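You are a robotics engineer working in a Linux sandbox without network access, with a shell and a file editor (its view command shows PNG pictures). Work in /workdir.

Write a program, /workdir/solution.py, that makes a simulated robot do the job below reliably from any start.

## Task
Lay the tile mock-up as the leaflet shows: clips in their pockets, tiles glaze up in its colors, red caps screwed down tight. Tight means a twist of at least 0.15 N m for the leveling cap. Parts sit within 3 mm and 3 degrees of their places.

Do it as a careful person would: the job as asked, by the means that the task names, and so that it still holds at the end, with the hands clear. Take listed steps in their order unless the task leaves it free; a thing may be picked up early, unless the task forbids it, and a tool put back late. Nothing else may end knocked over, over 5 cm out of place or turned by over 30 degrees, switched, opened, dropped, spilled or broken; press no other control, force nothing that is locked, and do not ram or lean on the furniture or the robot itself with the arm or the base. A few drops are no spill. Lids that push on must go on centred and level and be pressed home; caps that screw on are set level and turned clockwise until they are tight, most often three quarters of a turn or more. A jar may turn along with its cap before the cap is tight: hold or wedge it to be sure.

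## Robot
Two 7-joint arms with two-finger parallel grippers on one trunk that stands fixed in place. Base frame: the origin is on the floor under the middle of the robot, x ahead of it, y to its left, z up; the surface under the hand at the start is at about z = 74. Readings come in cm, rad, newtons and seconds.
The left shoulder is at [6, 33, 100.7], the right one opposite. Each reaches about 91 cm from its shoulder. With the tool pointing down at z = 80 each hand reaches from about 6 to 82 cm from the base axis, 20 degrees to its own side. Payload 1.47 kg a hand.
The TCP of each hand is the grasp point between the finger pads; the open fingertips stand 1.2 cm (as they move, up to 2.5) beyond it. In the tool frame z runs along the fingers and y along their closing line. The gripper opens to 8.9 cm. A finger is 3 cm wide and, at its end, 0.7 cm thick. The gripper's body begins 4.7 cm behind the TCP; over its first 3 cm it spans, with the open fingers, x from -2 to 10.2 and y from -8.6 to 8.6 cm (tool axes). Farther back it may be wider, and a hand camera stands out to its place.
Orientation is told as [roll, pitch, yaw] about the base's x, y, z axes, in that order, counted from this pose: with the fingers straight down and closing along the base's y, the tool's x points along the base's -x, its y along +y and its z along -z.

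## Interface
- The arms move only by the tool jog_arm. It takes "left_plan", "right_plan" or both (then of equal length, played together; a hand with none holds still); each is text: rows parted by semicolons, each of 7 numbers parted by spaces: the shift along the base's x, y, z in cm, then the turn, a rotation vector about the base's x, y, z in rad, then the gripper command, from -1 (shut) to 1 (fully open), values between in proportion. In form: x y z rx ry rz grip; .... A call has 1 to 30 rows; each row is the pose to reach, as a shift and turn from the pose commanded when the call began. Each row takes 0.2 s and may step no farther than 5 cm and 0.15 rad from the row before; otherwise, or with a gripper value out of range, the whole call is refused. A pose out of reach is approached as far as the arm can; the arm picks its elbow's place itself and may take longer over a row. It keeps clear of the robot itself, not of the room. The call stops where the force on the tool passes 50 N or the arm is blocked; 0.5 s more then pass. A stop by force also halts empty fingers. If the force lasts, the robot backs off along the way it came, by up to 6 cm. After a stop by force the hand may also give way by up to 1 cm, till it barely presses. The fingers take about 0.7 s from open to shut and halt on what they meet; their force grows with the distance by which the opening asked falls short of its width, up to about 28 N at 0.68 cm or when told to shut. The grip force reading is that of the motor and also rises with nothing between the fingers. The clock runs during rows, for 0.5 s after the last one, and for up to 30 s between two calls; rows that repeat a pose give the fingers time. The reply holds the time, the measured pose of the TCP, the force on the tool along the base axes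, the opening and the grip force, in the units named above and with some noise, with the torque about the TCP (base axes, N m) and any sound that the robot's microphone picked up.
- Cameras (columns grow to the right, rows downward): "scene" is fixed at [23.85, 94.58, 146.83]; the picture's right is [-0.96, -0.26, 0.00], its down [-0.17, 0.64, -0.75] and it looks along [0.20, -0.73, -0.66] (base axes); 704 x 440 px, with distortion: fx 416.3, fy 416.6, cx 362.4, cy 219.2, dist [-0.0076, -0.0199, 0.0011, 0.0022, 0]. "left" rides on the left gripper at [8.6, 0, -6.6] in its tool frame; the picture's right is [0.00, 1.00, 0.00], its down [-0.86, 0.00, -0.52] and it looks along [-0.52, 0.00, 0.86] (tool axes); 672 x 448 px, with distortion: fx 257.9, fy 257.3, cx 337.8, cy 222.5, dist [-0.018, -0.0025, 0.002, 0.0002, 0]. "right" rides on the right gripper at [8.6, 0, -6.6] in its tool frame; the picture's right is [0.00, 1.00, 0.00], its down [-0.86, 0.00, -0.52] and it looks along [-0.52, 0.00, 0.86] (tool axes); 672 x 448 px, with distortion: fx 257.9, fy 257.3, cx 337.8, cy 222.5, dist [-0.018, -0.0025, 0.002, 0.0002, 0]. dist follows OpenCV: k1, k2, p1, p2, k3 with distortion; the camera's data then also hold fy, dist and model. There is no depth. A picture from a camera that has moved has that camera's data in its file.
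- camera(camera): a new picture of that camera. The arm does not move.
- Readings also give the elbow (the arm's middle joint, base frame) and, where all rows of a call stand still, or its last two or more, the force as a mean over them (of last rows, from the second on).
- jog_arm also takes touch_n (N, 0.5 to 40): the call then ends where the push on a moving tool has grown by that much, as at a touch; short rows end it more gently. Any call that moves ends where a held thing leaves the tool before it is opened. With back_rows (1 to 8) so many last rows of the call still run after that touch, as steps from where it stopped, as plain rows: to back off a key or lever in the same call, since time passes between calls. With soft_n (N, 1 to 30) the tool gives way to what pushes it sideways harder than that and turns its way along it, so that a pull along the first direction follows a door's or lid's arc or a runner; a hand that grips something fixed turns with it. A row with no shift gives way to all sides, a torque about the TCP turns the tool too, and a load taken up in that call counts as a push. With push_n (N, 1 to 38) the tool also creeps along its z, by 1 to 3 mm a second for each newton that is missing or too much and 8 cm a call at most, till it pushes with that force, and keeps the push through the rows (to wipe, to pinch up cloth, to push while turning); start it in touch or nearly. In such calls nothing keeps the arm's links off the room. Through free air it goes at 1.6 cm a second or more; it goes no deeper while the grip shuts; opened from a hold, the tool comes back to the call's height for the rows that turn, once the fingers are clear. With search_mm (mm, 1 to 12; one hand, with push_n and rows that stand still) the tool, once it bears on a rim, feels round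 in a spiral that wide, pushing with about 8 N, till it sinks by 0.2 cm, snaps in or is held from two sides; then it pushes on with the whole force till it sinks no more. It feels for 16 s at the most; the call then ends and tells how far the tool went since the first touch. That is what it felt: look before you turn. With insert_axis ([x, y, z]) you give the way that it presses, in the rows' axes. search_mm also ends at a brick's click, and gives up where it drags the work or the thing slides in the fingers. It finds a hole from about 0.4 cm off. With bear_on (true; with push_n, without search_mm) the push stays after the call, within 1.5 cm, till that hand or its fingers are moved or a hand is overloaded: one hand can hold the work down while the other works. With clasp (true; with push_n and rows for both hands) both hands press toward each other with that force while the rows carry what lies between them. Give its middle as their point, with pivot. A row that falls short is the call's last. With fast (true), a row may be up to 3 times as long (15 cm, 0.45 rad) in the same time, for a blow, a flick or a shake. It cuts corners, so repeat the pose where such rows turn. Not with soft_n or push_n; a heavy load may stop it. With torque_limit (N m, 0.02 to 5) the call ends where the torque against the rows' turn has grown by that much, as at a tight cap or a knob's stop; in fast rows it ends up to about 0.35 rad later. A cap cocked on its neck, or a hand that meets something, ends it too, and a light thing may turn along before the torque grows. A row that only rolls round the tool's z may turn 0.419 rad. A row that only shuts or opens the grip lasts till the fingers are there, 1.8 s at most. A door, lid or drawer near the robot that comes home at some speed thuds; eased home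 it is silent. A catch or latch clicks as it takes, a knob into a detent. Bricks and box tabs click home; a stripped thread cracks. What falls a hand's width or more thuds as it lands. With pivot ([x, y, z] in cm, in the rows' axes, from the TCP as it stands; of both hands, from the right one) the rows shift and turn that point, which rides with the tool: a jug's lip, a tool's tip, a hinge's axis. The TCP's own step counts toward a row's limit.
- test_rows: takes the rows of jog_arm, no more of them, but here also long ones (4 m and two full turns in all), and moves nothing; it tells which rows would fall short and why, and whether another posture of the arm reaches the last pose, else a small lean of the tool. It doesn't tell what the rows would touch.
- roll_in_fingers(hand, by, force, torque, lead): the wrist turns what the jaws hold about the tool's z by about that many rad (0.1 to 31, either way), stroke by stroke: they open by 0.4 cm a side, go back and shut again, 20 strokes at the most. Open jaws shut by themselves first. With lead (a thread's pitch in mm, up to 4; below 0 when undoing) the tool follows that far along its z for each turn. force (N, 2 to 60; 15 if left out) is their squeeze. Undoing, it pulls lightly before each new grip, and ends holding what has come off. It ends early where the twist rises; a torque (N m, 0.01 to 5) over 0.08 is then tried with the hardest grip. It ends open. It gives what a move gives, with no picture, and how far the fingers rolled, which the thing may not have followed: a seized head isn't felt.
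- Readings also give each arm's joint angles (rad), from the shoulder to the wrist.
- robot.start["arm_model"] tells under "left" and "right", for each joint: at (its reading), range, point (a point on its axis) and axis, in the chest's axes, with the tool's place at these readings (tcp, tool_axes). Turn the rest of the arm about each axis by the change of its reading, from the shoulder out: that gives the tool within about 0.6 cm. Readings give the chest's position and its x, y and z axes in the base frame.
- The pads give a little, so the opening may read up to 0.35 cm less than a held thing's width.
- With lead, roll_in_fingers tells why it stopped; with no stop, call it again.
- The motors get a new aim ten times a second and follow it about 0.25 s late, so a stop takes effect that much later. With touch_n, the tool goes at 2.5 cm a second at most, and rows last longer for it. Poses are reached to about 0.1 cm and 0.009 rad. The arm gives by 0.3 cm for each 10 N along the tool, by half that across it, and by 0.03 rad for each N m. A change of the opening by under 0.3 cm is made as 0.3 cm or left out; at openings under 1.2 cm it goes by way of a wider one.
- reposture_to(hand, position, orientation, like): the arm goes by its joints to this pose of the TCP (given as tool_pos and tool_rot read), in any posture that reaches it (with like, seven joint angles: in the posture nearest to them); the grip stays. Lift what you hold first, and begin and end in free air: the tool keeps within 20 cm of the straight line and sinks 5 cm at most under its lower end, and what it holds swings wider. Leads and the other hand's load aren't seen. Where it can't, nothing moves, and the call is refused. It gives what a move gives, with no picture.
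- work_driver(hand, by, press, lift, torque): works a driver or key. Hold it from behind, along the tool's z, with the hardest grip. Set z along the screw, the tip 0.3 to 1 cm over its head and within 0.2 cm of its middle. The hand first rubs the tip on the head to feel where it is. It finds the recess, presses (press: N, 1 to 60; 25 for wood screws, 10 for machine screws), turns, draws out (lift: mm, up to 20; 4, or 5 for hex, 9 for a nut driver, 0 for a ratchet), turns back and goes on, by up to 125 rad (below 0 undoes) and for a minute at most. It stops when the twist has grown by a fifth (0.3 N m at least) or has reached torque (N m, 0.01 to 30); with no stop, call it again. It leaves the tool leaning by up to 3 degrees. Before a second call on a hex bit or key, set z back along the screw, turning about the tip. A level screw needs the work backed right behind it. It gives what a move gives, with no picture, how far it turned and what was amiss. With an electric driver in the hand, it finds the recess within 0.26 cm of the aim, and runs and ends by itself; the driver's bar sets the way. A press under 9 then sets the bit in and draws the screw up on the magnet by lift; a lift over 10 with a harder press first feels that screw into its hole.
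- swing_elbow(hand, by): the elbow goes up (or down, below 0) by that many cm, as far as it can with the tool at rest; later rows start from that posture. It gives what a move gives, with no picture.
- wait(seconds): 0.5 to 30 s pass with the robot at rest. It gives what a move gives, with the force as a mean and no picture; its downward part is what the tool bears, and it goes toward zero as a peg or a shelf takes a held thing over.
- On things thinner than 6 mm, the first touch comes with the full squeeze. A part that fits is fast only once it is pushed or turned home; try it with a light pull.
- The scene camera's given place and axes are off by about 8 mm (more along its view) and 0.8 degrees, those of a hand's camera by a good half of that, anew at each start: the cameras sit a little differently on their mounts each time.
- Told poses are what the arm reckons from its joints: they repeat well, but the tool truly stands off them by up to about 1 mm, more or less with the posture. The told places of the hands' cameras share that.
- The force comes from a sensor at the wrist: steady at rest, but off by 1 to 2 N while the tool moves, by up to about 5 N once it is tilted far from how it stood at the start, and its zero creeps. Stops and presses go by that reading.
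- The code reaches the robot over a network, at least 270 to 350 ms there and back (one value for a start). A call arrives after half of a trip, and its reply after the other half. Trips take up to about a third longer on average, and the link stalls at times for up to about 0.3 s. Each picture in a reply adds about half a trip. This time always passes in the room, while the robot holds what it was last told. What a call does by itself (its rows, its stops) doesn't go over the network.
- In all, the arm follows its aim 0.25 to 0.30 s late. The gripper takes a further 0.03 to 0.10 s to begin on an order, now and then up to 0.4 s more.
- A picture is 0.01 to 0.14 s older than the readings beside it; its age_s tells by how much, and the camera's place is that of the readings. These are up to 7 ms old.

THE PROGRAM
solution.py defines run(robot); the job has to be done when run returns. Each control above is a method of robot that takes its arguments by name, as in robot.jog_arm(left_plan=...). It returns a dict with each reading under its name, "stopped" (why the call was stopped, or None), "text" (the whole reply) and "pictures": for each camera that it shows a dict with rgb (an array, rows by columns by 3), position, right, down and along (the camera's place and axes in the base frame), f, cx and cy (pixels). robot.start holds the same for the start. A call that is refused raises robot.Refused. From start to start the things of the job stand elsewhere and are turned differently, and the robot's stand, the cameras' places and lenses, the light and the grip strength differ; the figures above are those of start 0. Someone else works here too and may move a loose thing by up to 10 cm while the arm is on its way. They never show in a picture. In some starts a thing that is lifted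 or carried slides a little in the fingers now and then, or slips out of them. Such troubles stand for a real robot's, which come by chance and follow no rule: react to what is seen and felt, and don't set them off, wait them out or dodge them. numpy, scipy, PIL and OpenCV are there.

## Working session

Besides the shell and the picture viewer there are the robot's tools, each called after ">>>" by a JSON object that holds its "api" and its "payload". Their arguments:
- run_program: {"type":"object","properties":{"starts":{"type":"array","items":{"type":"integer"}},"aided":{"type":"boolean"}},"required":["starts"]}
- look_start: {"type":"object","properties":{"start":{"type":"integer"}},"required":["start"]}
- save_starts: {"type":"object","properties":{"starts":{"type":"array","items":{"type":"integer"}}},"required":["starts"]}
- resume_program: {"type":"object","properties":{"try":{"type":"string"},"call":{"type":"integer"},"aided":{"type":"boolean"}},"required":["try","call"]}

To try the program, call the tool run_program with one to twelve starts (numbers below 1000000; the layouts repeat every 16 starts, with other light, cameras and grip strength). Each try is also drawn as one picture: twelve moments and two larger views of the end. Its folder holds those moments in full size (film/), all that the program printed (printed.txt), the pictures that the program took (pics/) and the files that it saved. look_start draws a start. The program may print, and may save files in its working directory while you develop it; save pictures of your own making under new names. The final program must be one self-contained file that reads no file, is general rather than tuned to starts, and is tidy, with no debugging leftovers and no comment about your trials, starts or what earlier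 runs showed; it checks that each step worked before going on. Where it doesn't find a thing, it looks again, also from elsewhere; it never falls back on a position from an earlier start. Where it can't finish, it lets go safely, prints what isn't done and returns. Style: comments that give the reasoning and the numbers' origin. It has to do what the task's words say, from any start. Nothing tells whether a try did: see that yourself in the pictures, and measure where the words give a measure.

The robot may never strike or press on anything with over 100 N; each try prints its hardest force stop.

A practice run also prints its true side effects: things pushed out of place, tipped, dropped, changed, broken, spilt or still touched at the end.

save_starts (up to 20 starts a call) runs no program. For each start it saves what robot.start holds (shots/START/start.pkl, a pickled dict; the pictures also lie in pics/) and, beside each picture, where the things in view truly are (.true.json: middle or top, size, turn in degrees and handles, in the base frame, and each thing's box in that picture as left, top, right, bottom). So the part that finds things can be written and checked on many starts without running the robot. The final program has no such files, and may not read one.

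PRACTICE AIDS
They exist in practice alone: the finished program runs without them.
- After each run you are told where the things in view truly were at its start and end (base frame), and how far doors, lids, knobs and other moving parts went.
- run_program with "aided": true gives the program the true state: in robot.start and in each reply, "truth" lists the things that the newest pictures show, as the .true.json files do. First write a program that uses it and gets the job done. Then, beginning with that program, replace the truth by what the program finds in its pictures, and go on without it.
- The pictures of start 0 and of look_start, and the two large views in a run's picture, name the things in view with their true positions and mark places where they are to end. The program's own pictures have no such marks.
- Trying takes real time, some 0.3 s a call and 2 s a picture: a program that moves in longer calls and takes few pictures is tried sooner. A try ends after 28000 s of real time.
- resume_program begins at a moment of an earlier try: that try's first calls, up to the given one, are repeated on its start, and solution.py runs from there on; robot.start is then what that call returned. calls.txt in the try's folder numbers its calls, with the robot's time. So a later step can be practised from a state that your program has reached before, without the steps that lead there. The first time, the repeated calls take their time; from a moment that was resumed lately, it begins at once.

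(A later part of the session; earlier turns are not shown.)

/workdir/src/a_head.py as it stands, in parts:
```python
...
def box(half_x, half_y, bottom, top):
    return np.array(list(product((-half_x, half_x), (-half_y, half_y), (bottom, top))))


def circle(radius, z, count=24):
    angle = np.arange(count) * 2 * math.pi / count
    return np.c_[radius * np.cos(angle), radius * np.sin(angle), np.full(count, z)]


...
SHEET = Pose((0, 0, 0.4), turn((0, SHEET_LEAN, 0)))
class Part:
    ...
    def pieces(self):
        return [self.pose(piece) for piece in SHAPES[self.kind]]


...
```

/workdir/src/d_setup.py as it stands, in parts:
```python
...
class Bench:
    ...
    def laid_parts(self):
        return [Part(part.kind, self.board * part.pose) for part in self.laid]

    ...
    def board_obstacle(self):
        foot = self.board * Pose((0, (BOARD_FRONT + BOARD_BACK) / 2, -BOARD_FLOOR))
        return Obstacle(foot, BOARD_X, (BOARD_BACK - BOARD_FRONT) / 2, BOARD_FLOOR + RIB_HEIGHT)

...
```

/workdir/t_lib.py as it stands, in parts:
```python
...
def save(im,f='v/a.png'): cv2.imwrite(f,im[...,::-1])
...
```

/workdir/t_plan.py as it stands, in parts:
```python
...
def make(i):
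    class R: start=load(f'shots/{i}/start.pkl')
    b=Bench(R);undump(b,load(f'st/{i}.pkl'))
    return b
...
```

```bash
cd /workdir && cat src/f_job.py src/dev.py src/x_job.py src/x_exp.py src/x_drop.py
```

```text
# --------------------------------------------------------------------------------------
# Handling one part
# --------------------------------------------------------------------------------------

THREAD_START = 1.86                 # a cap slides down its stem till it is this high over the floor
TWIST = 0.25                        # N m: well over the 0.15 asked, and the pads still hold


def apart(kind, a, b):
    """How far the corners of a part at one pose are from where they'd be at the other."""
    corners = SHAPES[kind][0]
    return min(norm(a(corners) - pose(corners)).max() for pose in alike(kind, b))


def fit_load(arm, view):
    """Fits the held part, which can slide along the pads and turn between them."""
    kind, pose = arm.load.kind, arm.load.pose
    return fit_edges([(view, view.clear(hide_load=False))], arm.pose,
                     lambda eye: placed(part_edges(kind, pose.local(eye)), pose),
                     np.array([0.5, 0.05, 0.5, 0.01, 0.15, 0.01]), (12, 6, 3, 2))


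class Handler:
    def __init__(self, bench):
        self.bench, self.planner = bench, Planner(bench)

    # ---- taking and putting down ----

    def hover(self, arm, part, stance_for, opening):
        """Looks at a loose part from over its stance, till it lies where it is expected.

        Returns the part as seen from there and the stance for it.
        """
        bench = self.bench
        settled = False
        for _ in range(4):
            stance = stance_for(part)
            if stance is None:
                break
            if settled:
                return part, stance
            bench.travel(arm, bench.above(stance.tool, opening), opening)
            shown = [new for new in bench.note(arm.view()) if new.kind == part.kind]
            seen = min(shown, key=lambda new: norm(new.pose.t - part.pose.t), default=None)
            if seen is None or not overlap(seen, part):
                bench.loose = [other for other in bench.loose if other is not part]
                raise Setback(f"the {part.kind} isn't where it was")
            settled, part = apart(part.kind, seen.pose, part.pose) < 0.8, seen
        raise Setback(f"the {arm.side} hand can't get at the {part.kind}")

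    def take(self, arm, hold, part):
        part, stance = self.hover(arm, part, lambda part: self.planner.to_take(arm, hold, part),
                                  wide_opening(hold))
        if arm.feel(stance.tool):
            raise Setback(f"the fingers met something beside the {part.kind}")
        arm.set_opening(0)
        if not max(0.15, hold.width - 0.45) < arm.opening < hold.width + 0.25:
            arm.set_opening(wide_opening(hold))
            raise Setback(f"the {part.kind} isn't squarely between the fingers")
        # The fingers have pushed the part to their middle and turned it square to them.
        closing = arm.pose.R[:, 1]
        place = part.pose.t - closing * ((part.pose.t - arm.pose.t) @ closing)
        yaw = arm.pose.yaw + (stance.tool * hold.pose).yaw - stance.tool.yaw
        arm.load = hold._replace(pose=arm.pose.inverse() * Pose.level(*place, yaw))
        self.bench.loose.remove(part)
        self.study_load(arm, arm.view())
        self.bench.rise(arm)

    def study_load(self, arm, view):
        return fit_load(arm, view)

    def let_go(self, arm):
        arm.set_opening(arm.load.width + RELEASE)
        arm.load = None
        self.bench.rise(arm)

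    def put_down(self, arm, pose):
        """Sets the load on the table at a pose, after a look whether it is still free."""
        bench, kind = self.bench, arm.load.kind
        stance = self.planner.to_leave(arm, arm.load, pose)
        if stance is None:
            raise Setback(f"the {kind} can't be put down there")
        bench.travel(arm, bench.above(stance.tool, arm.opening, arm.load))
        view = arm.view()
        self.study_load(arm, view)
        bench.note(view)
        if not self.planner.is_free(Part(kind, pose), None, 1.0):
            raise Setback(f"the place for the {kind} isn't free")
        arm.feel(stance.tool.shifted(-0.1 * UP), expected=0.4)
        rest = arm.pose * arm.load.pose
        if rest.t[2] > bench.table + 0.6:
            raise Setback(f"the {kind} met something on its way down")
        bench.loose.append(Part(kind, Pose.level(*rest.t[:2], bench.table, rest.yaw), 0.9, 20))
        self.let_go(arm)

    # ---- setting a part into its place ----

    def aim_at(self, arm, place):
        """Carries the load over a place on the board and looks. Returns the Stance for it."""
        bench = self.bench
        board, settled = bench.board, False
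        for _ in range(4):
            stance = self.planner.to_leave(arm, arm.load, board * place,
                                           screwing=arm.load.kind == "cap")
            if stance is None:
                break
            if settled:
                return stance
            bench.travel(arm, bench.above(stance.tool, arm.opening, arm.load))
            view = arm.view()
            self.study_load(arm, view)
            before, board = board, bench.refit_board(view)
            settled = board is not None and norm(board(place.t) - before(place.t)) < 0.6
            if board is None:
                bench.find_board([view])
                board = bench.board
        raise Setback(f"the {arm.side} hand can't bring the {arm.load.kind} to its place")

    def load_offset(self, arm, place):
        """Where the load is, seen from its place, after a new look at both."""
        view = arm.view()
        self.study_load(arm, view)
        board = self.bench.refit_board(view)
        if board is None:
            raise Setback("the board isn't where it was")
        return (board * place).local((arm.pose * arm.load.pose).t)

    def set_clip(self, arm, place):
        tool = self.aim_at(arm, place).tool
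        arm.move(tool.shifted((arm.aim.t[2] - tool.t[2]) * UP))
        arm.feel(tool.shifted(-0.3 * UP), expected=0.5)
        offset = self.load_offset(arm, place)
        if norm(offset[:2]) > 0.4 or offset[2] > 1.2:
            raise Setback("the clip missed its pocket")
        if offset[2] > 0.3:
            # The pocket leaves 0.5 mm a side. A clip that is in would drag the board round.
            arm.play([arm.aim] * 5, [0] * 5, push_n=10, search_mm=3, insert_axis=[0, 0, -1])
            self.load_offset(arm, place)
        self.let_go(arm)

    def set_tile(self, arm, place):
        _, tool, drop = self.aim_at(arm, place)
        # The stems leave 0.7 mm beside a tile, so it passes them 3 mm farther off.
        away = self.bench.board.R[:, 1] * np.sign(abs(place.t[1]) - 5.5) * np.sign(place.t[1])
        arm.move(tool.shifted(0.3 * away + (arm.aim.t[2] - tool.t[2]) * UP))
        if (arm.feel(tool.shifted(0.3 * away + 1.3 * UP))
                or arm.feel(tool.shifted(0.05 * away + max(drop, 0.1) * UP), 0.3)):
            raise Setback("the tile met something on its way down")
        if norm(self.load_offset(arm, place)[:2]) > 0.25:
            raise Setback("the tile isn't over its cell")
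        self.let_go(arm)

    def set_cap(self, arm, place):
        tool = self.aim_at(arm, place).tool
        start = THREAD_START - place.t[2]
        arm.move(tool.shifted((arm.aim.t[2] - tool.t[2]) * UP))
        arm.feel(tool.shifted((start - 0.4) * UP), 0.3, expected=0.6)
        offset = self.load_offset(arm, place)
        if norm(offset[:2]) > 0.5:
            raise Setback("the cap missed its stem")
        if offset[2] > start + 0.4:
            arm.play([arm.aim] * 5, [0] * 5, push_n=8, search_mm=3, insert_axis=[0, 0, -1])
            if self.load_offset(arm, place)[2] > start + 0.4:
                raise Setback("the cap doesn't go onto its stem")
        # A quarter turn under a light push starts the thread before the fingers let go.
        stem = Pose((arm.pose * arm.load.pose).t)
        rows = [stem * Pose.level(0, 0, 0, -0.133 * k) * stem.inverse() * arm.aim
                for k in range(1, 13)]
        arm.play(rows, [0] * len(rows), push_n=4)
        arm.load = None
        for _ in range(3):
            reply = arm.call(arm.robot.roll_in_fingers, hand=arm.side, by=20, force=15,
                             torque=TWIST, lead=2.5)
            arm.aim, arm.asked_opening = arm.pose, arm.opening
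            if reply["stopped"]:
                break
        self.bench.rise(arm)

    def inspect(self, arm, part):
        """Where a part that should be in its place lies, in the board's frame."""
        bench, view = self.bench, arm.view()
        board = bench.refit_board(view)
        fit = fit_part(view, Part(part.kind, board * part.pose), (0.3, 0.3, 0.3, 0.1, 0.1, 0.1))
        flat = fit_part(view, Part(part.kind, board * part.pose))
        return board, fit, flat


# --------------------------------------------------------------------------------------
# The job
# --------------------------------------------------------------------------------------

def steps():
    """The parts in the leaflet's order, each with its pose in the board's frame."""
    return ([Part("clip", Pose((x, y, -POCKET_DEPTH))) for x, y in POCKETS]
            + [Part(kind, Pose((x, y, 0))) for row in ROWS for kind, x, y in row]
            + [Part("cap", Pose((x, y, TILE_HEIGHT))) for x, y in POCKETS])


class Job:
    def __init__(self, robot):
        self.bench = Bench(robot)
        self.handler = Handler(self.bench)
        self.planner = self.handler.planner

    def fetch(self, step):
        """Gets a part for the step into a hand that reaches its place. Returns that arm."""
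        bench, planner = self.bench, self.planner
        for _ in range(4):
            parts = [part for part in bench.loose if part.kind == step.kind]
            if not parts:
                bench.survey([step.kind])
                continue
            target = bench.board * step.pose
            ways = planner.holds_for(step.kind, target)
            move = planner.direct(parts, target, ways) or planner.relay(parts, target, ways)
            if move is None:
                break
            self.handler.take(move.arm, move.hold, move.part)
            if move.target is target:
                return move.arm
            self.handler.put_down(move.arm, move.target)
        raise Setback(f"no {step.kind} is to be had")

    def clear_hand(self, arm):
        for part in islice(self.planner.free_places(arm.load.kind, arm.pose.t), 200):
            if self.planner.to_leave(arm, arm.load, part.pose):
                return self.handler.put_down(arm, part.pose)

    def lay(self, step):
        bench, handler = self.bench, self.handler
        setter = {"clip": handler.set_clip, "cap": handler.set_cap}.get(step.kind, handler.set_tile)
        tries = 0
        for _ in range(8):
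            try:
                arm = next((arm for arm in bench.arms if arm.load), None)
                if arm and tries >= 2:
                    self.clear_hand(arm)
                    arm = None
                if arm is None:
                    arm, tries = self.fetch(step), 0
                tries += 1
                bench.rise(arm)
                setter(arm, step.pose)
                bench.laid.append(step)
                handler.inspect(arm, step)
                return
            except Lost as lost:
                self.look_for(lost)
            except Setback as setback:
                self.noted(setback)
        raise Setback(f"the {step.kind} can't be laid")

    def noted(self, setback):
        pass

    def look_for(self, lost):
        bench = self.bench
        for twist in (0, -1.5, 1.5):
            tool = lost.arm.twisted(np.r_[lost.place[:2], bench.table + 13], twist, 0.3)
            bench.note(bench.look_from(lost.arm, tool.t, twist, 0.3))
        if lost.kind in bench.missing(0.6):
            raise Setback(f"the {lost.kind} is lost")
import pickle as _pk, time as _time, traceback as _tb
_LOG=open('log.txt','w')
def log(*a): print(*a,file=_LOG,flush=True)
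def fp(p): return '(%.2f %.2f %.2f y%.1f t%.1f)'%(*p.t,math.degrees(p.yaw),math.degrees(min(p.tilt,math.pi-p.tilt)))
_STD=('stopped','text','clock','truth','pictures','chest position','chest axes','taken')
class Rec:
    def __init__(s,r): s.r=r;s.start=r.start;s.Refused=r.Refused;s.n=0;s.f=open('rec.pkl','wb');s.truth=r.start.get('truth');_pk.dump(('start',{},dict(r.start)),s.f)
    def __getattr__(s,name):
        def call(**kw):
            try: r=getattr(s.r,name)(**kw)
            except s.r.Refused as e: log('REFUSED',name,kw,e);raise
            s.n+=1;_pk.dump((name,kw,dict(r)),s.f);s.f.flush();s.truth=r.get('truth',s.truth)
            ex={k:v for k,v in r.items() if k not in _STD and not k.startswith(('left_','right_')) and 'joints allow' not in k and 'as much as was asked' not in str(v)}
            if name in('camera','test_rows'): log('  #%d'%s.n,name,kw.get('camera',''),ex or '');return r
            h='left' if 'left_plan' in kw or kw.get('hand')=='left' else 'right' if name!='wait' else getattr(s,'h','left');s.h=h
            log('  #%d %.0fs'%(s.n,r['clock']),name[:4],h[0],{k:v for k,v in kw.items() if 'plan' not in k and k!='hand'} or '',r[h+'_tool_pos'],r[h+'_tool_rot'],'F',r[h+'_force'],'M',r[h+'_moment'],'w',r[h+'_width'],'el',round(r[h+'_elbow'][2]),'q7',r[h+'_joint angles'][6],'STOP' if r['stopped'] else '',ex or '')
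            return r
        return call
def _pp(p): return None if p is None else (p.t,p.R)
def _up(p): return None if p is None else Pose(*p)
def dump(b):
    parts=lambda L:[(p.kind,_pp(p.pose),p.score,p.distance) for p in L]
    return dict(board=_pp(b.board),leaf=_pp(b.leaflet),loose=parts(b.loose),laid=parts(b.laid),top=np.array(b.table_top),arm_model=b.robot.start['arm_model'],
        cams={a.side:(a.camera.mount,a.camera.wood) for a in b.arms},extra={k:getattr(b,k) for k in('rows','tight') if hasattr(b,k)})
def undump(b,S):
    parts=lambda L:[Part(k,_up(p),s,d) for k,p,s,d in L]
    b.board,b.leaflet,b.loose,b.laid,b.table_top=_up(S['board']),_up(S['leaf']),parts(S['loose']),parts(S['laid']),list(S['top'])
    for a in b.arms: a.camera.mount,a.camera.wood=S['cams'][a.side];a.camera.calibrated=True
    for k,v in S.get('extra',{}).items(): setattr(b,k,v)
def fparts(L): return ' '.join('%s%s s%.2f;'%(p.kind[:2],fp(p.pose),p.score) for p in L)
_CTX={};_BENCH=[]
_bi=Bench.__init__
def _init(s,robot): _bi(s,robot);_BENCH[:]=[s]
Bench.__init__=_init
_av=Arm.view
def _view(s,reply=None):
    v=_av(s,reply)
    if reply is None:
        import sys
        st=dump(_BENCH[0]);st.pop('arm_model')
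        _CTX[s.robot.n]=dict(st,side=s.side,tool=_pp(s.pose),opening=s.opening,load=s.load and s.load._replace(pose=_pp(s.load.pose))._asdict(),caller=sys._getframe(1).f_code.co_name)
        _pk.dump(_CTX,open('ctx.pkl','wb'))
    return v
Arm.view=_view

def _wrap(cls,name,after=None,before=None):
    f=getattr(cls,name)
    def g(*a,**k):
        if before: before(*a,**k)
        r=f(*a,**k)
        if after: after(r,*a,**k)
        return r
    setattr(cls,name,g)
def _rel(a,b):
    d=a.inverse()*b;return '%s r%s'%(d.t.round(2),np.degrees(turn_vector(d.R)).round(1))
def _fh(h):
    t=h.pose.inverse();return '%s w%.1f lean%.2f c%.2f'%(h.kind,h.width,lean_of(t),h.cost)
_fb=fit_board
def fit_board(view,guess,spread,laid=(),others=(),reaches=(6,3,2)):
    f=_fb(view,guess,spread,laid,others,reaches)
    if spread is BOARD_SPREAD: log('   board',fp(f.pose),_rel(guess,f.pose),'sh%.2f n%d'%(f.share,f.count),f.spread[:2].round(3))
    return f
_fl=fit_load
def fit_load(arm,view,*a,**k):
    f=_fl(arm,view,*a,**k);log('   load',arm.load.kind,_rel(arm.pose,f.pose),'mid',(arm.pose.local(f.pose(arm.load.pose.t))-arm.load.pose.t).round(2),'sh%.2f n%d'%(f.share,f.count),f.spread[[0,2,4]].round(2),_true(arm));return f
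def _true(arm):
    T=[t for t in arm.robot.truth or [] if 'board' not in t['name']]
    if not T: return ''
    p=arm.pose*arm.load.pose;c=p((0,0,max(q[:,2].max() for q in SHAPES[arm.load.kind])/2));t=min(T,key=lambda t:norm(t['centre']-c))
    return 'TRUE %s tilt%s'%(((t['centre']-c)@arm.pose.R).round(2),t.get('tilt'))
_wrap(Job,'noted',before=lambda s,e:log('SETBACK',e))
_wrap(Job,'look_for',before=lambda s,e:log('LOST',e,e.place))
_wrap(Handler,'take',before=lambda s,arm,hold,part:log('TAKE',arm.side,_fh(hold),fp(part.pose)))
_wrap(Handler,'hover',after=lambda r,*a:log('   seen',fparts([r[0]])))
_wrap(Handler,'put_down',before=lambda s,arm,pose:log('PUT',fp(pose)))
_wrap(Handler,'load_offset',after=lambda r,*a:log('   offset',r.round(2)))
_wrap(Handler,'inspect',after=lambda r,s,arm,part:log('INSPECT',part.kind,_rel(r[0]*part.pose,r[1].pose),'sh%.2f'%r[1].share,'flat',_rel(r[0]*part.pose,r[2].pose),'sh%.2f n%d'%(r[2].share,r[2].count)))
def run(robot):
    resumed='arm_model' not in robot.start
    if resumed: robot.start=dict(robot.start,arm_model=STATE['arm_model'])
    robot=Rec(robot);job=Job(robot);b=job.bench
    try:
        if resumed: undump(b,STATE)
        else: b.set_up()
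        for step in steps()[len(b.laid):]:
            log('STEP',len(b.laid),step.kind,step.pose.t,'call',robot.n,'cpu %.0f'%_time.process_time());_pk.dump(dump(b),open('state%d.pkl'%len(b.laid),'wb'))
            job.lay(step)
        for a in b.arms: b.park(a)
        print('DONE')
    except Exception as e: log(_tb.format_exc());print('FAILED at',len(b.laid),e)
def run(robot):
    robot.start=dict(robot.start,arm_model=STATE['arm_model'])
    robot=Rec(robot);job=Job(robot);undump(job.bench,STATE)
    try: experiment(job);print('DONE')
    except Exception as e: log(_tb.format_exc());print('FAILED',e)
def tru(b,p):
    t=min((t for t in b.robot.truth if 'board' not in t['name']),key=lambda t:norm((t['centre']-p)[:2]));return {k:t[k] for k in t if k in('name','centre','turn','tilt')}
def drop(job,kind,where,twist,lean,height,on_board=True,spin=0):
    b=job.bench;P=job.planner
    place=b.board((*where,0)) if on_board else np.r_[where,0]
    opts=[(c+norm(place-arm.shoulder)/20+9*(norm((place-arm.shoulder)[:2])>62),arm,hold,p) for p in b.loose if p.kind==kind and p.score>.5 for c,arm,hold in P.best_takes(p) if (hold.cost>=ROUGH)==bool(spin)] 
    if spin: opts=[(norm(place-arm.shoulder),arm,h,p) for p in b.loose if p.kind==kind for arm in b.arms for h in HOLDS[kind] if h.cost==ROUGH and P.to_take(arm,h,p)]
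    _,arm,hold,p=min(opts,key=lambda o:o[0])
    job.handler.take(arm,hold,p)
    tool=arm.twisted(np.r_[place[:2],b.table+height+3],twist,lean);tool=tool.shifted(np.r_[place[:2],b.table+height]-(tool*arm.load.pose).t)
    b.travel(arm,b.above(tool,arm.opening,arm.load))
    if arm.aim.t[2]>tool.t[2]+.1: arm.move(tool)
    arm.load=None;arm.set_opening(min(8.9,arm.opening+2.5));arm.move(arm.aim.shifted(4*UP))
    log('DROPPED',kind,'call',b.robot.n,place[:2].round(2).tolist());_pk.dump(dump(b),open('state_c%d.pkl'%b.robot.n,'wb'))
    b.look_round(place);log('VIEWS',kind,b.robot.n,place[:2].round(2).tolist())
```

```bash
cd /workdir && cat t_lib.py t_cases.py t_hunt.py t_plan.py t_plan2.py show.sh build.sh ed.py embed.py; ls runs st; nproc; free -g
```

```text
import pickle,json,time,sys,glob
exec(open('src/a_head.py').read()+open('src/b_vision.py').read()+open('src/b_stray.py').read()+open('src/c_motion.py').read())
def load(f): return pickle.load(open(f,'rb'))
def stream(f):
    F=open(f,'rb');o=[]
    while True:
        try:o.append(pickle.load(F))
        except EOFError: return o
def toolpose(p,o): return Pose(p,Rotation.from_euler('xyz',o).as_matrix()@np.diag([-1.,1,-1]))
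def fp(p): return '(%.2f %.2f %.2f y%.1f t%.1f)'%(*p.t,math.degrees(p.yaw),math.degrees(min(p.tilt,math.pi-p.tilt)))
def cams(st):
    C={}
    for s,(m,w) in st['cams'].items():
        C[s]=Camera();C[s].mount=m;C[s].wood=w;C[s].calibrated=True
    return C
def view_at(S,n,C):
    side=S[n][1]['camera'];k=n
    while side+'_tool_pos' not in S[k][2]: k-=1
    r=S[k][2]
    return View(S[n][2]['pictures'][side],C[side],toolpose(r[side+'_tool_pos'],r[side+'_tool_rot']),r[side+'_width'])
def truth(i):
    T={}
    for c in('scene','left','right'):
        for t in json.load(open(f'shots/{i}/pics/000_{c}.true.json'))['things']:
            T[(t['name'],tuple(t['centre']))]=t
    return list(T.values())
def draw(view,parts,scale=2,col=(255,0,255)):
    im=cv2.resize(np.uint8(view.rgb),None,fx=scale,fy=scale,interpolation=cv2.INTER_CUBIC)
    for p in parts:
        e=placed(part_edges(p.kind,p.pose.local(view.pose.t)),p.pose)
        for q in view.project(e.points): cv2.circle(im,tuple(np.int32(np.round(((q+.5)*scale-.5)*4))),3,col,-1,shift=2)
    return im
def save(im,f='v/a.png'): cv2.imwrite(f,im[...,::-1])
exec(open('src/d_setup.py').read()+open('src/e_plan.py').read()+open('src/f_job.py').read()+open('src/dev.py').read().replace("open('log.txt','w')","sys.stdout"))
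def bench_at(run,step,S=None):
    S=S or stream(f'runs/{run}/rec.pkl');st=load(f'runs/{run}/state{step}.pkl')
    class R: start=dict(S[0][2],arm_model=st['arm_model'])
    b=Bench(R);undump(b,st);return S,b,{a.side:a.camera for a in b.arms}
_RUNS={}
def ctx(run):
    if run not in _RUNS: _RUNS[run]=stream(f'runs/{run}/rec.pkl'),load(f'runs/{run}/ctx.pkl')
    return _RUNS[run]
def at(run,n):
    """bench, arm and view at picture n"""
    S,C=ctx(run);c=C[n];am=S[0][2].get('arm_model') or load('runs/018_start0/state0.pkl')['arm_model']
    class R: start=dict(S[0][2],arm_model=am)
    b=Bench(R);undump(b,dict(c,top=c.get('top',[])));arm=next(a for a in b.arms if a.side==c['side'])
    k=n
    while arm.side+'_tool_pos' not in S[k][2]: k-=1
    for a in b.arms: a.read(S[k][2]);a.aim=a.pose
    arm.camera_offsets=offsets(run,arm.side)[:]
    if c['load']: arm.load=Hold(**dict(c['load'],pose=_up(c['load']['pose'])))
    return b,arm,arm.view(S[n][2])
def dots(im,px,col,scale=2,r=5):
    for q in px: cv2.circle(im,tuple(np.int32(np.round(((q+.5)*scale-.5)*4))),r,col,-1,shift=2)
def big(view,scale=2): return cv2.resize(np.uint8(view.rgb),None,fx=scale,fy=scale,interpolation=cv2.INTER_CUBIC)
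def show_edges(view,e,clear,scale=2):
    im=big(view,scale);px,ac,iv,fo=trace(view,e,clear,2);p=view.project(e.points);ok=fo&(abs(((px-p)*ac).sum(1))<1)
    dots(im,p[ok],(0,255,0),scale);dots(im,p[iv&fo&~ok],(255,128,0),scale);dots(im,p[iv&~fo],(255,0,255),scale);return im

import functools
@functools.cache
def offsets(run,side):
    S,C=ctx(run);return [Pose(*c['tool']).inverse()*told_pose(S[n][2]['pictures'][side]) for n,c in C.items() if c['side']==side]
def board_pic(b,v,spread=BOARD_SPREAD):
    global fit_edges
    G={};fe=fit_edges
    def cap(view,guess,edges_from,*a):
        G['e']=edges_from;return fe(view,guess,edges_from,*a)
    fit_edges=cap;f=fit_board(v,b.board,spread,b.laid);fit_edges=fe
    print(f.share,f.count,fp(f.pose));return show_edges(v,placed(G['e'](f.pose.local(v.pose.t)),f.pose),v.clear())
from t_lib import *
import re
def cases():
    for run in('021_start5','022_start7','023_start0'):
        S,C=ctx(run)
        for m in re.finditer(r'VIEWS (\w+) (\d+) \[(.*)\]',open(f'runs/{run}/log.txt').read()):
            n=int(m[2]);yield run,m[1],[k for k in C if k<=n][-3:],np.array(eval(m[3]),float)
if __name__=='__main__':
    ims=[]
    for run,kind,ns,pl in cases():
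        b,arm,v=at(run,ns[1]);c=v.project(np.r_[pl,b.table+2]);im=np.pad(np.uint8(v.rgb),((150,150),(150,150),(0,0)))[int(c[1])+20:int(c[1])+280,int(c[0]):int(c[0])+300].copy()
        cv2.putText(im,'%s %d'%(run[:3],ns[1]),(2,14),0,.5,(0,0,255),1);ims.append(im)
    ims+=[ims[0]*0]*(-len(ims)%5);save(np.vstack([np.hstack(ims[i:i+5]) for i in range(0,len(ims),5)]))
from t_cases import *
ims=[]
sel=sys.argv[1:]
extra={}
for run,kind,ns,pl in cases():
    V=[at(run,n) for n in ns];b=V[0][0];views=[v for _,_,v in V];S,_=ctx(run)
    known=b.loose+b.laid_parts()+extra.setdefault(run,[]);t0=time.time()
    H=Hunt(kind,pl,views,b.board,known,leaflet_pieces(b.leaflet));c=H.candidates();R=[H.refined(p) for p in c[:6]];p=max(R,key=lambda p:p.score,default=None)
    T=[t for n in ns for t in S[n][2]['truth'] if 'board' not in t['name']]
    if p:
        mid=p.pose((0,0,max(q[:,2].max() for q in SHAPES[kind])/2));t=min(T,key=lambda t:norm(t['centre']-mid))
        print(run[:3],ns[1],kind,'raw %.2f'%c[0].score,fp(p.pose),'s%.2f'%p.score,'| mid',mid.round(2),'T',t['name'],t['centre'],t['yaw'],t['tilt'],'%.1fs'%(time.time()-t0))
        if p.score>.45: extra[run].append(p)
    else: print(run,ns,kind,None)
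    v=views[1];im=np.uint8(v.rgb).copy()
    if p:
        for q in p.pieces(): cv2.polylines(im,[cv2.convexHull(np.int32(np.round(v.project(q)*8)))],1,(255,0,255),1,shift=3)
    cc=v.project(np.r_[pl,b.table+2]);im=np.pad(im,((150,150),(150,150),(0,0)))[int(cc[1])+20:int(cc[1])+280,int(cc[0]):int(cc[0])+300].copy()
    cv2.putText(im,'%s %d'%(run[:3],ns[1]),(2,14),0,.5,(0,0,255),1);ims.append(im)
ims+=[ims[0]*0]*(-len(ims)%5);save(np.vstack([np.hstack(ims[i:i+5]) for i in range(0,len(ims),5)]))
from t_lib import *
def make(i):
    class R: start=load(f'shots/{i}/start.pkl')
    b=Bench(R);undump(b,load(f'st/{i}.pkl'))
    return b
def steps():
    for x,y in POCKETS: yield 'clip',Pose((x,y,-POCKET_DEPTH))
    for row in ROWS:
        for k,x,y in row: yield k,Pose((x,y,0))
    for x,y in POCKETS: yield 'cap',Pose((x,y,1.0))
if __name__=='__main__':
  for i in range(16):
    b=make(i);T=truth(i);errs=[]
    for p in b.loose:
        c=min(T,key=lambda t:norm(np.array(t['centre'][:2])-p.pose.t[:2]));d=norm(np.array(c['centre'][:2])-p.pose.t[:2])
        if d>3 and p.kind!='cap' or p.score<.7: print('  odd',p.kind,fp(p.pose),round(p.score,2),round(p.distance))
        elif d<3: errs.append(d)
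    print(i,'board',fp(b.board),'leaf',fp(b.leaflet),'err med %.2f max %.2f'%(np.median(errs),max(errs)))
from t_plan import *
def fh(h):
    t=h.pose.inverse();return 'w%.1f lean%.2f sh%.1f'%(h.width,lean_of(t),t.t[0] if h.width!=7.25 else t.t[1])
for i in map(int,sys.argv[1:]):
    b=make(i);b.loose=[p for p in b.loose if p.score>.6];P=Planner(b);print('==',i)
    for kind,loc in steps():
        t0=time.time();target=b.board*loc;out=[]
        for _ in range(3):
            ways=P.holds_for(kind,target);parts=[p for p in b.loose if p.kind==kind]
            if not ways: out.append('NO WAYS');break
            m=P.direct(parts,target,ways)
            if m: 
                s=P.to_leave(m.arm,m.hold,target);out.append('%s %s c%.2f d%.2f'%(m.arm.side[0],fh(m.hold),m.cost,s.drop));break
            m=P.relay(parts,target,ways)
            if not m: out.append('NO RELAY '+fparts(parts));break
            out.append('relay %s %s %s->%s'%(m.arm.side[0],fh(m.hold),fp(m.part.pose),fp(m.target)));m.part.pose=m.target
        b.loose.remove(m.part if m else parts[0]);b.laid.append(Part(kind,loc))
        if len(out)>1 or not m or m.cost>1.0: print(' ',kind,loc.t[:2],' | '.join(out),'%.1fs'%(time.time()-t0))
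#!/bin/bash
# show.sh run [from-pattern] : compact log
sed -n "/${2:-STEP}/,\$p" runs/$1/log.txt | sed -E 's/ M \[[^]]*\]//; s/ el [0-9]+ q7 [-0-9.]+//; s/jog_ //; s/\{.touch_n.: 5\}/T/' | grep -v '^\s*[\^~]*\s*$' | cut -c1-${W:-170}
#!/bin/bash
cd /workdir; cat src/a_head.py src/b_vision.py src/b_stray.py src/c_motion.py src/d_setup.py src/e_plan.py "$@" > solution.py; python3 -m py_compile solution.py
def sub(f,a,b,c=1):
    f='/workdir/src/'+f;s=open(f).read();assert s.count(a)>=1,(f,a);assert c!=1 or s.count(a)==1,('ambiguous',f,a);open(f,'w').write(s.replace(a,b))
# embed.py state.pkl -> src/x_state.py
import sys,base64,pickle
open('src/x_state.py','w').write('import base64 as _b64\nSTATE=_pk.loads(_b64.b64decode(%r))\n'%base64.b64encode(open(sys.argv[1],'rb').read()))
runs:
002_start1
003_start0
004_start0
005_start0
006_start0
008_start1
008_start6
009_start6
010_start6
011_start6
012_start6
013_start6
014_start6
015_start0
015_start1
015_start2
015_start3
015_start4
015_start5
015_start6
015_start7
016_start10
016_start11
016_start12
016_start13
016_start14
016_start15
016_start3
016_start6
016_start8
016_start9
017_start0
017_start2
017_start5
017_start7
018_start0
018_start2
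018_start5
018_start7
019_start7
020_start7
021_start5
022_start7
023_start0

st:
0.pkl
1.pkl
10.pkl
11.pkl
12.pkl
13.pkl
14.pkl
15.pkl
2.pkl
3.pkl
4.pkl
5.pkl
6.pkl
7.pkl
8.pkl
9.pkl
2
               total        used        free      shared  buff/cache   available
Mem:               3           0           3           0           0           3
Swap:              0           0           0
```

View /workdir/start0/pics/000_scene.png

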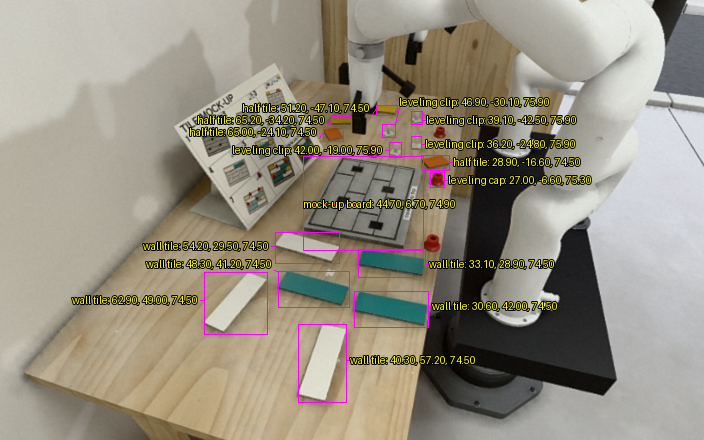

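```bash
cd /workdir && (time python3 t_plan2.py 0 1 2 3 4 5 6 7 > p1.txt 2>&1 &  python3 t_plan2.py 8 9 10 11 12 13 14 15 > p2.txt 2>&1; wait); cat p1.txt p2.txt | cut -c1-220
```

```text
== 0
  white [-7.75  2.75] l w5.0 lean0.00 sh0.0 c1.29 d0.68 1.0s
  teal [7.75 2.75] l w5.0 lean0.00 sh0.0 c1.19 d0.68 1.2s
  teal [ 0.   -2.75] l w5.0 lean0.00 sh0.0 c1.20 d0.68 1.3s
  teal [-7.75 -8.25] l w5.0 lean0.00 sh0.0 c1.42 d0.68 1.0s
  white [ 7.75 -8.25] l w5.0 lean0.00 sh0.0 c1.26 d0.68 0.8s
  cap [ 3.9 -5.5] relay l w2.9 lean0.12 sh0.2 (29.59 -34.51 73.98 y-0.0 t0.0)->(34.75 -15.65 73.98 y-0.0 t0.0) | l w2.9 lean0.00 sh0.0 c0.30 d0.00 0.2s
== 1
  clip [ 3.9 -5.5] relay r w1.3 lean0.55 sh0.0 (86.65 -19.06 74.00 y103.6 t0.0)->(67.18 -6.69 74.00 y-0.0 t0.0) | r w0.4 lean0.00 sh0.0 c0.40 d0.00 0.1s
  white [-7.75  2.75] l w5.0 lean0.00 sh0.0 c1.36 d0.68 1.1s
  teal [7.75 2.75] l w5.0 lean0.00 sh0.0 c1.20 d0.68 1.2s
  teal [ 0.   -2.75] l w5.0 lean0.00 sh0.0 c1.22 d0.68 1.5s
  teal [-7.75 -8.25] l w5.0 lean0.00 sh0.0 c1.27 d0.68 0.9s
  white [ 7.75 -8.25] NO RELAY wh(76.59 61.26 74.00 y132.4 t0.0) s0.96; 0.9s
  cap [-11.6  -5.5] relay r w2.9 lean0.00 sh0.0 (61.54 -34.48 74.00 y-0.0 t0.0)->(55.18 -6.69 74.00 y-0.0 t0.0) | l w2.9 lean0.00 sh0.0 c0.31 d0.00 0.2s
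== 2
  yellow [-11.625   8.25 ] r w7.2 lean0.40 sh-0.1 c1.49 d0.32 0.2s
  white [-7.75  2.75] l w5.0 lean0.00 sh0.0 c1.33 d0.68 1.0s
  teal [7.75 2.75] l w5.0 lean0.00 sh0.0 c1.19 d0.68 1.2s
  teal [ 0.   -2.75] l w5.0 lean0.00 sh0.0 c1.21 d0.68 1.4s
  teal [-7.75 -8.25] l w5.0 lean0.00 sh0.0 c1.24 d0.68 0.9s
  white [ 7.75 -8.25] l w5.0 lean0.00 sh0.0 c1.31 d0.68 1.0s
== 3
  yellow [-11.625   8.25 ] l w5.0 lean0.25 sh0.0 c1.41 d0.32 0.1s
  white [-7.75  2.75] l w5.0 lean0.00 sh0.0 c1.25 d0.68 0.8s
  teal [7.75 2.75] l w5.0 lean0.00 sh0.0 c1.19 d0.68 1.3s
  yellow [11.625 -2.75 ] relay r w7.2 lean0.85 sh0.3 (84.38 -15.12 74.06 y149.8 t0.0)->(64.28 -5.49 74.06 y30.0 t0.0) | l w7.2 lean0.00 sh0.0 c0.63 d0.32 0.8s
  teal [ 0.   -2.75] l w5.0 lean0.00 sh0.0 c1.21 d0.68 1.4s
  teal [-7.75 -8.25] l w5.0 lean0.00 sh0.0 c1.24 d0.68 1.0s
  white [ 7.75 -8.25] l w5.0 lean0.00 sh0.0 c1.27 d0.68 1.0s
== 4
  clip [ 3.9 -5.5] relay r w1.3 lean0.12 sh0.1 (74.93 -13.61 74.03 y114.5 t0.0)->(67.74 -11.01 74.03 y30.0 t0.0) | r w0.4 lean0.12 sh0.2 c0.65 d0.00 0.1s
  white [-7.75  2.75] l w5.0 lean0.00 sh0.0 c1.23 d0.68 0.9s
  teal [7.75 2.75] l w5.0 lean0.00 sh0.0 c1.22 d0.68 0.9s
  teal [ 0.   -2.75] l w5.0 lean0.00 sh0.0 c1.22 d0.68 1.7s
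  teal [-7.75 -8.25] l w5.0 lean0.00 sh0.0 c1.28 d0.68 1.5s
  white [ 7.75 -8.25] l w5.0 lean0.00 sh0.0 c1.32 d0.68 1.2s
== 5
  yellow [-11.625   8.25 ] r w7.2 lean0.55 sh-0.1 c1.74 d0.32 0.2s
  white [-7.75  2.75] l w5.0 lean0.00 sh0.0 c1.32 d0.68 1.0s
  teal [7.75 2.75] l w5.0 lean0.00 sh0.0 c1.20 d0.68 1.5s
  teal [ 0.   -2.75] l w5.0 lean0.00 sh0.0 c1.22 d0.68 1.7s
  teal [-7.75 -8.25] l w5.0 lean0.00 sh0.0 c1.25 d0.68 1.1s
  white [ 7.75 -8.25] l w5.0 lean0.00 sh0.0 c1.41 d0.68 1.0s
== 6
  white [-7.75  2.75] l w5.0 lean0.00 sh0.0 c1.23 d0.68 0.9s
  teal [7.75 2.75] l w5.0 lean0.00 sh0.0 c1.20 d0.68 1.2s
  orange [-11.625  -2.75 ] r w7.2 lean0.55 sh-0.1 c1.71 d0.32 0.3s
  teal [ 0.   -2.75] l w5.0 lean0.00 sh0.0 c1.22 d0.68 1.7s
  teal [-7.75 -8.25] l w5.0 lean0.12 sh1.0 c1.76 d0.68 1.1s
  white [ 7.75 -8.25] l w5.0 lean0.00 sh0.0 c1.28 d0.68 1.3s
  cap [-3.9  5.5] relay r w2.9 lean0.00 sh0.0 (57.09 -20.78 74.02 y-0.0 t0.0)->(60.80 -8.01 74.02 y-0.0 t0.0) | l w2.9 lean0.00 sh0.0 c0.35 d0.00 0.4s
  cap [-11.6  -5.5] relay r w2.9 lean0.00 sh0.0 (66.51 -24.48 74.02 y-0.0 t0.0)->(60.80 -8.01 74.02 y-0.0 t0.0) | l w2.9 lean0.00 sh0.0 c0.36 d0.00 0.2s
== 7
  white [-7.75  2.75] l w5.0 lean0.00 sh0.0 c1.28 d0.68 1.2s
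  teal [7.75 2.75] l w5.0 lean0.00 sh0.0 c1.16 d0.68 1.0s
  teal [ 0.   -2.75] l w5.0 lean0.00 sh0.0 c1.19 d0.68 1.4s
  teal [-7.75 -8.25] l w5.0 lean0.00 sh0.0 c1.22 d0.68 0.8s
  white [ 7.75 -8.25] l w5.0 lean0.00 sh0.0 c1.26 d0.68 0.9s
  cap [ 3.9 -5.5] relay r w2.9 lean0.12 sh0.2 (27.24 -44.73 73.98 y-0.0 t0.0)->(33.06 -25.19 73.98 y-0.0 t0.0) | l w2.9 lean0.00 sh0.0 c0.28 d0.00 0.2s
== 8
  white [-7.75  2.75] l w5.0 lean0.00 sh0.0 c1.22 d0.68 1.0s
  teal [7.75 2.75] l w5.0 lean0.00 sh0.0 c1.18 d0.68 1.0s
  teal [ 0.   -2.75] l w5.0 lean0.00 sh0.0 c1.20 d0.68 1.2s
  teal [-7.75 -8.25] l w5.0 lean0.00 sh0.0 c1.34 d0.68 0.8s
  white [ 7.75 -8.25] l w5.0 lean0.00 sh0.0 c1.19 d0.68 0.7s
== 9
  clip [ 3.9 -5.5] relay r w1.3 lean0.55 sh0.3 (86.85 -36.10 73.97 y124.8 t0.0)->(64.14 -29.05 73.97 y150.0 t0.0) | r w0.4 lean0.00 sh0.0 c0.39 d0.00 0.1s
  yellow [-11.625   8.25 ] r w7.2 lean0.25 sh-0.1 c1.18 d0.32 0.2s
  white [-7.75  2.75] l w5.0 lean0.00 sh0.0 c1.27 d0.68 1.1s
  teal [7.75 2.75] l w5.0 lean0.00 sh0.0 c1.20 d0.68 1.3s
  teal [ 0.   -2.75] l w5.0 lean0.00 sh0.0 c1.23 d0.68 1.9s
  teal [-7.75 -8.25] l w5.0 lean0.12 sh0.0 c1.45 d0.68 1.1s
  white [ 7.75 -8.25] l w5.0 lean0.70 sh0.3 c2.27 d0.56 1.2s
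  cap [ 3.9 -5.5] relay r w2.9 lean0.12 sh0.2 (75.29 -12.81 73.97 y-0.0 t0.0)->(58.14 -21.05 73.97 y-0.0 t0.0) | r w2.9 lean0.00 sh0.0 c0.48 d0.00 0.2s
== 10
  yellow [-11.625   8.25 ] l w7.2 lean0.12 sh0.8 c1.12 d0.32 0.1s
  white [-7.75  2.75] l w5.0 lean0.00 sh0.0 c1.25 d0.68 0.9s
  teal [7.75 2.75] l w5.0 lean0.00 sh0.0 c1.23 d0.68 1.2s
  orange [-11.625  -2.75 ] relay r w7.2 lean0.00 sh0.0 (68.34 -21.37 74.03 y55.4 t0.0)->(57.03 -7.73 74.03 y-0.0 t0.0) | l w7.2 lean0.00 sh0.0 c0.61 d0.32 0.6s
  yellow [11.625 -2.75 ] r w7.2 lean0.12 sh0.8 c1.06 d0.32 0.4s
  teal [ 0.   -2.75] l w5.0 lean0.00 sh0.0 c1.28 d0.68 1.4s
  teal [-7.75 -8.25] l w5.0 lean0.00 sh0.0 c1.31 d0.68 0.9s
  white [ 7.75 -8.25] l w5.0 lean0.00 sh0.0 c1.28 d0.68 0.9s
== 11
  white [-7.75  2.75] l w5.0 lean0.00 sh0.0 c1.34 d0.68 0.8s
  teal [7.75 2.75] l w5.0 lean0.00 sh0.0 c1.20 d0.68 1.0s
  yellow [11.625 -2.75 ] relay r w5.0 lean0.25 sh0.0 (77.61 -10.22 74.02 y13.5 t0.0)->(61.95 -1.90 74.02 y30.0 t0.0) | l w7.2 lean0.00 sh0.0 c0.64 d0.32 0.7s
  teal [ 0.   -2.75] l w5.0 lean0.00 sh0.0 c1.25 d0.68 1.2s
  teal [-7.75 -8.25] l w5.0 lean0.00 sh0.0 c1.35 d0.68 0.9s
  white [ 7.75 -8.25] relay l w5.0 lean0.70 sh1.3 (78.50 57.25 74.02 y135.8 t0.0)->(61.95 34.10 74.02 y90.0 t0.0) | l w5.0 lean0.00 sh0.0 c1.32 d0.68 1.4s
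== 12
  white [-7.75  2.75] l w5.0 lean0.00 sh0.0 c1.31 d0.68 1.3s
  teal [7.75 2.75] l w5.0 lean0.00 sh0.0 c1.19 d0.68 1.4s
  teal [ 0.   -2.75] l w5.0 lean0.00 sh0.0 c1.21 d0.68 2.0s
  teal [-7.75 -8.25] l w5.0 lean0.00 sh0.0 c1.25 d0.68 1.3s
  white [ 7.75 -8.25] l w5.0 lean0.00 sh-3.5 c2.81 d0.68 1.1s
== 13
  yellow [-11.625   8.25 ] l w5.0 lean0.25 sh0.0 c1.37 d0.32 0.2s
  white [-7.75  2.75] l w5.0 lean0.00 sh0.0 c1.24 d0.68 1.1s
  teal [7.75 2.75] l w5.0 lean0.00 sh0.0 c1.18 d0.68 1.4s
  orange [-11.625  -2.75 ] r w7.2 lean0.12 sh-0.0 c1.03 d0.32 0.4s
  yellow [11.625 -2.75 ] relay r w7.2 lean0.85 sh0.3 (89.35 -22.41 74.02 y123.7 t0.0)->(69.96 -12.07 74.02 y-0.0 t0.0) | r w7.2 lean0.00 sh0.0 c0.70 d0.32 0.9s
  teal [ 0.   -2.75] l w5.0 lean0.00 sh0.0 c1.20 d0.68 2.0s
  teal [-7.75 -8.25] NO RELAY te(77.79 6.67 74.02 y79.5 t0.0) s0.96; 1.3s
  white [ 7.75 -8.25] NO RELAY wh(80.41 50.31 74.02 y101.2 t0.0) s0.96; 1.2s
== 14
  clip [ 3.9 -5.5] l w0.4 lean0.40 sh0.7 c1.40 d0.00 0.0s
  white [-7.75  2.75] l w5.0 lean0.00 sh0.0 c1.42 d0.68 1.5s
  teal [7.75 2.75] l w5.0 lean0.00 sh0.0 c1.36 d0.68 1.1s
  orange [-11.625  -2.75 ] r w7.2 lean0.40 sh-0.1 c1.39 d0.32 0.5s
  yellow [11.625 -2.75 ] relay r w7.2 lean0.00 sh0.0 (76.00 -40.63 74.02 y169.8 t0.0)->(46.22 -13.74 74.02 y90.0 t0.0) | l w7.2 lean0.00 sh0.0 c0.65 d0.32 1.3s
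  teal [ 0.   -2.75] l w5.0 lean0.00 sh0.0 c1.47 d0.68 1.5s
  teal [-7.75 -8.25] l w5.0 lean0.12 sh0.0 c1.74 d0.68 0.6s
  white [ 7.75 -8.25] l w5.0 lean0.12 sh1.0 c1.78 d0.68 0.8s
  cap [11.6  5.5] relay r w2.9 lean0.00 sh0.0 (65.17 -13.47 74.02 y-0.0 t0.0)->(58.22 -11.74 74.02 y-0.0 t0.0) | l w2.9 lean0.00 sh0.0 c0.34 d0.00 0.2s
  cap [ 3.9 -5.5] relay r w2.9 lean0.40 sh0.7 (83.82 -23.22 74.02 y-0.0 t0.0)->(58.22 -11.74 74.02 y-0.0 t0.0) | l w2.9 lean0.00 sh0.0 c0.37 d0.00 0.2s
== 15
  white [-7.75  2.75] l w5.0 lean0.00 sh0.0 c1.22 d0.68 1.0s
  teal [7.75 2.75] l w5.0 lean0.00 sh0.0 c1.20 d0.68 1.0s
  teal [ 0.   -2.75] l w5.0 lean0.00 sh0.0 c1.34 d0.68 1.3s
  teal [-7.75 -8.25] NO RELAY te(32.50 31.09 74.03 y177.8 t0.0) s0.92; 1.2s
  white [ 7.75 -8.25] l w5.0 lean0.00 sh0.0 c1.18 d0.68 0.7s
real	1m6.407s
user	1m4.195s
sys	0m0.058s
```

```bash
cd /workdir && cat > t_map.py <<'EOF'
from t_plan import *
COL=dict(white=(255,255,255),teal=(0,160,160),orange=(255,120,0),yellow=(240,220,0),cap=(220,0,0),clip=(200,200,255))
SC=3.2
def px(p): p=np.asarray(p,float);return np.int32(np.round(np.stack([(82-p[...,1])*SC,(104-p[...,0])*SC],-1)*8))
def plan_pic(b,extra=(),label=''):
    im=np.full((int(104*SC),int(154*SC),3),90,np.uint8)
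    cv2.fillConvexPoly(im,cv2.convexHull(px(np.array(b.table_top))),(150,125,90),shift=3)
    for a in b.arms:
        for r in(71,): cv2.circle(im,tuple(px(a.shoulder)),int(r*SC*8),(0,255,0),1,shift=3)
    def poly(P,c,fill=True):
        h=cv2.convexHull(px(P))
        cv2.fillConvexPoly(im,h,c,shift=3) if fill else cv2.polylines(im,[h],1,c,1,shift=3)
    for o,c in((b.board_obstacle(),(130,130,130)),):
        poly(o.pose(box(*o.half[:2],0,0)),c)
    poly((b.leaflet*SHEET)(box(0.2,21,0,29.7)),(180,180,220))
    for p in b.loose+b.laid_parts():
        for q in p.pieces(): poly(q,COL[p.kind])
    for p in extra:
        for q in p.pieces(): poly(q,(255,0,255),False)
    cv2.putText(im,label,(3,16),0,.6,(255,255,0),2);return im
def grid(ims,n=3):
    ims=ims+[ims[0]*0]*(-len(ims)%n);save(np.vstack([np.hstack(ims[i:i+n]) for i in range(0,len(ims),n)]))
if __name__=='__main__':
    grid([plan_pic(make(int(i)),label=i) for i in sys.argv[1:]])
EOF
python3 t_map.py 1 3 9 11 12 13 15 14 2
```

```text
(no output)
```

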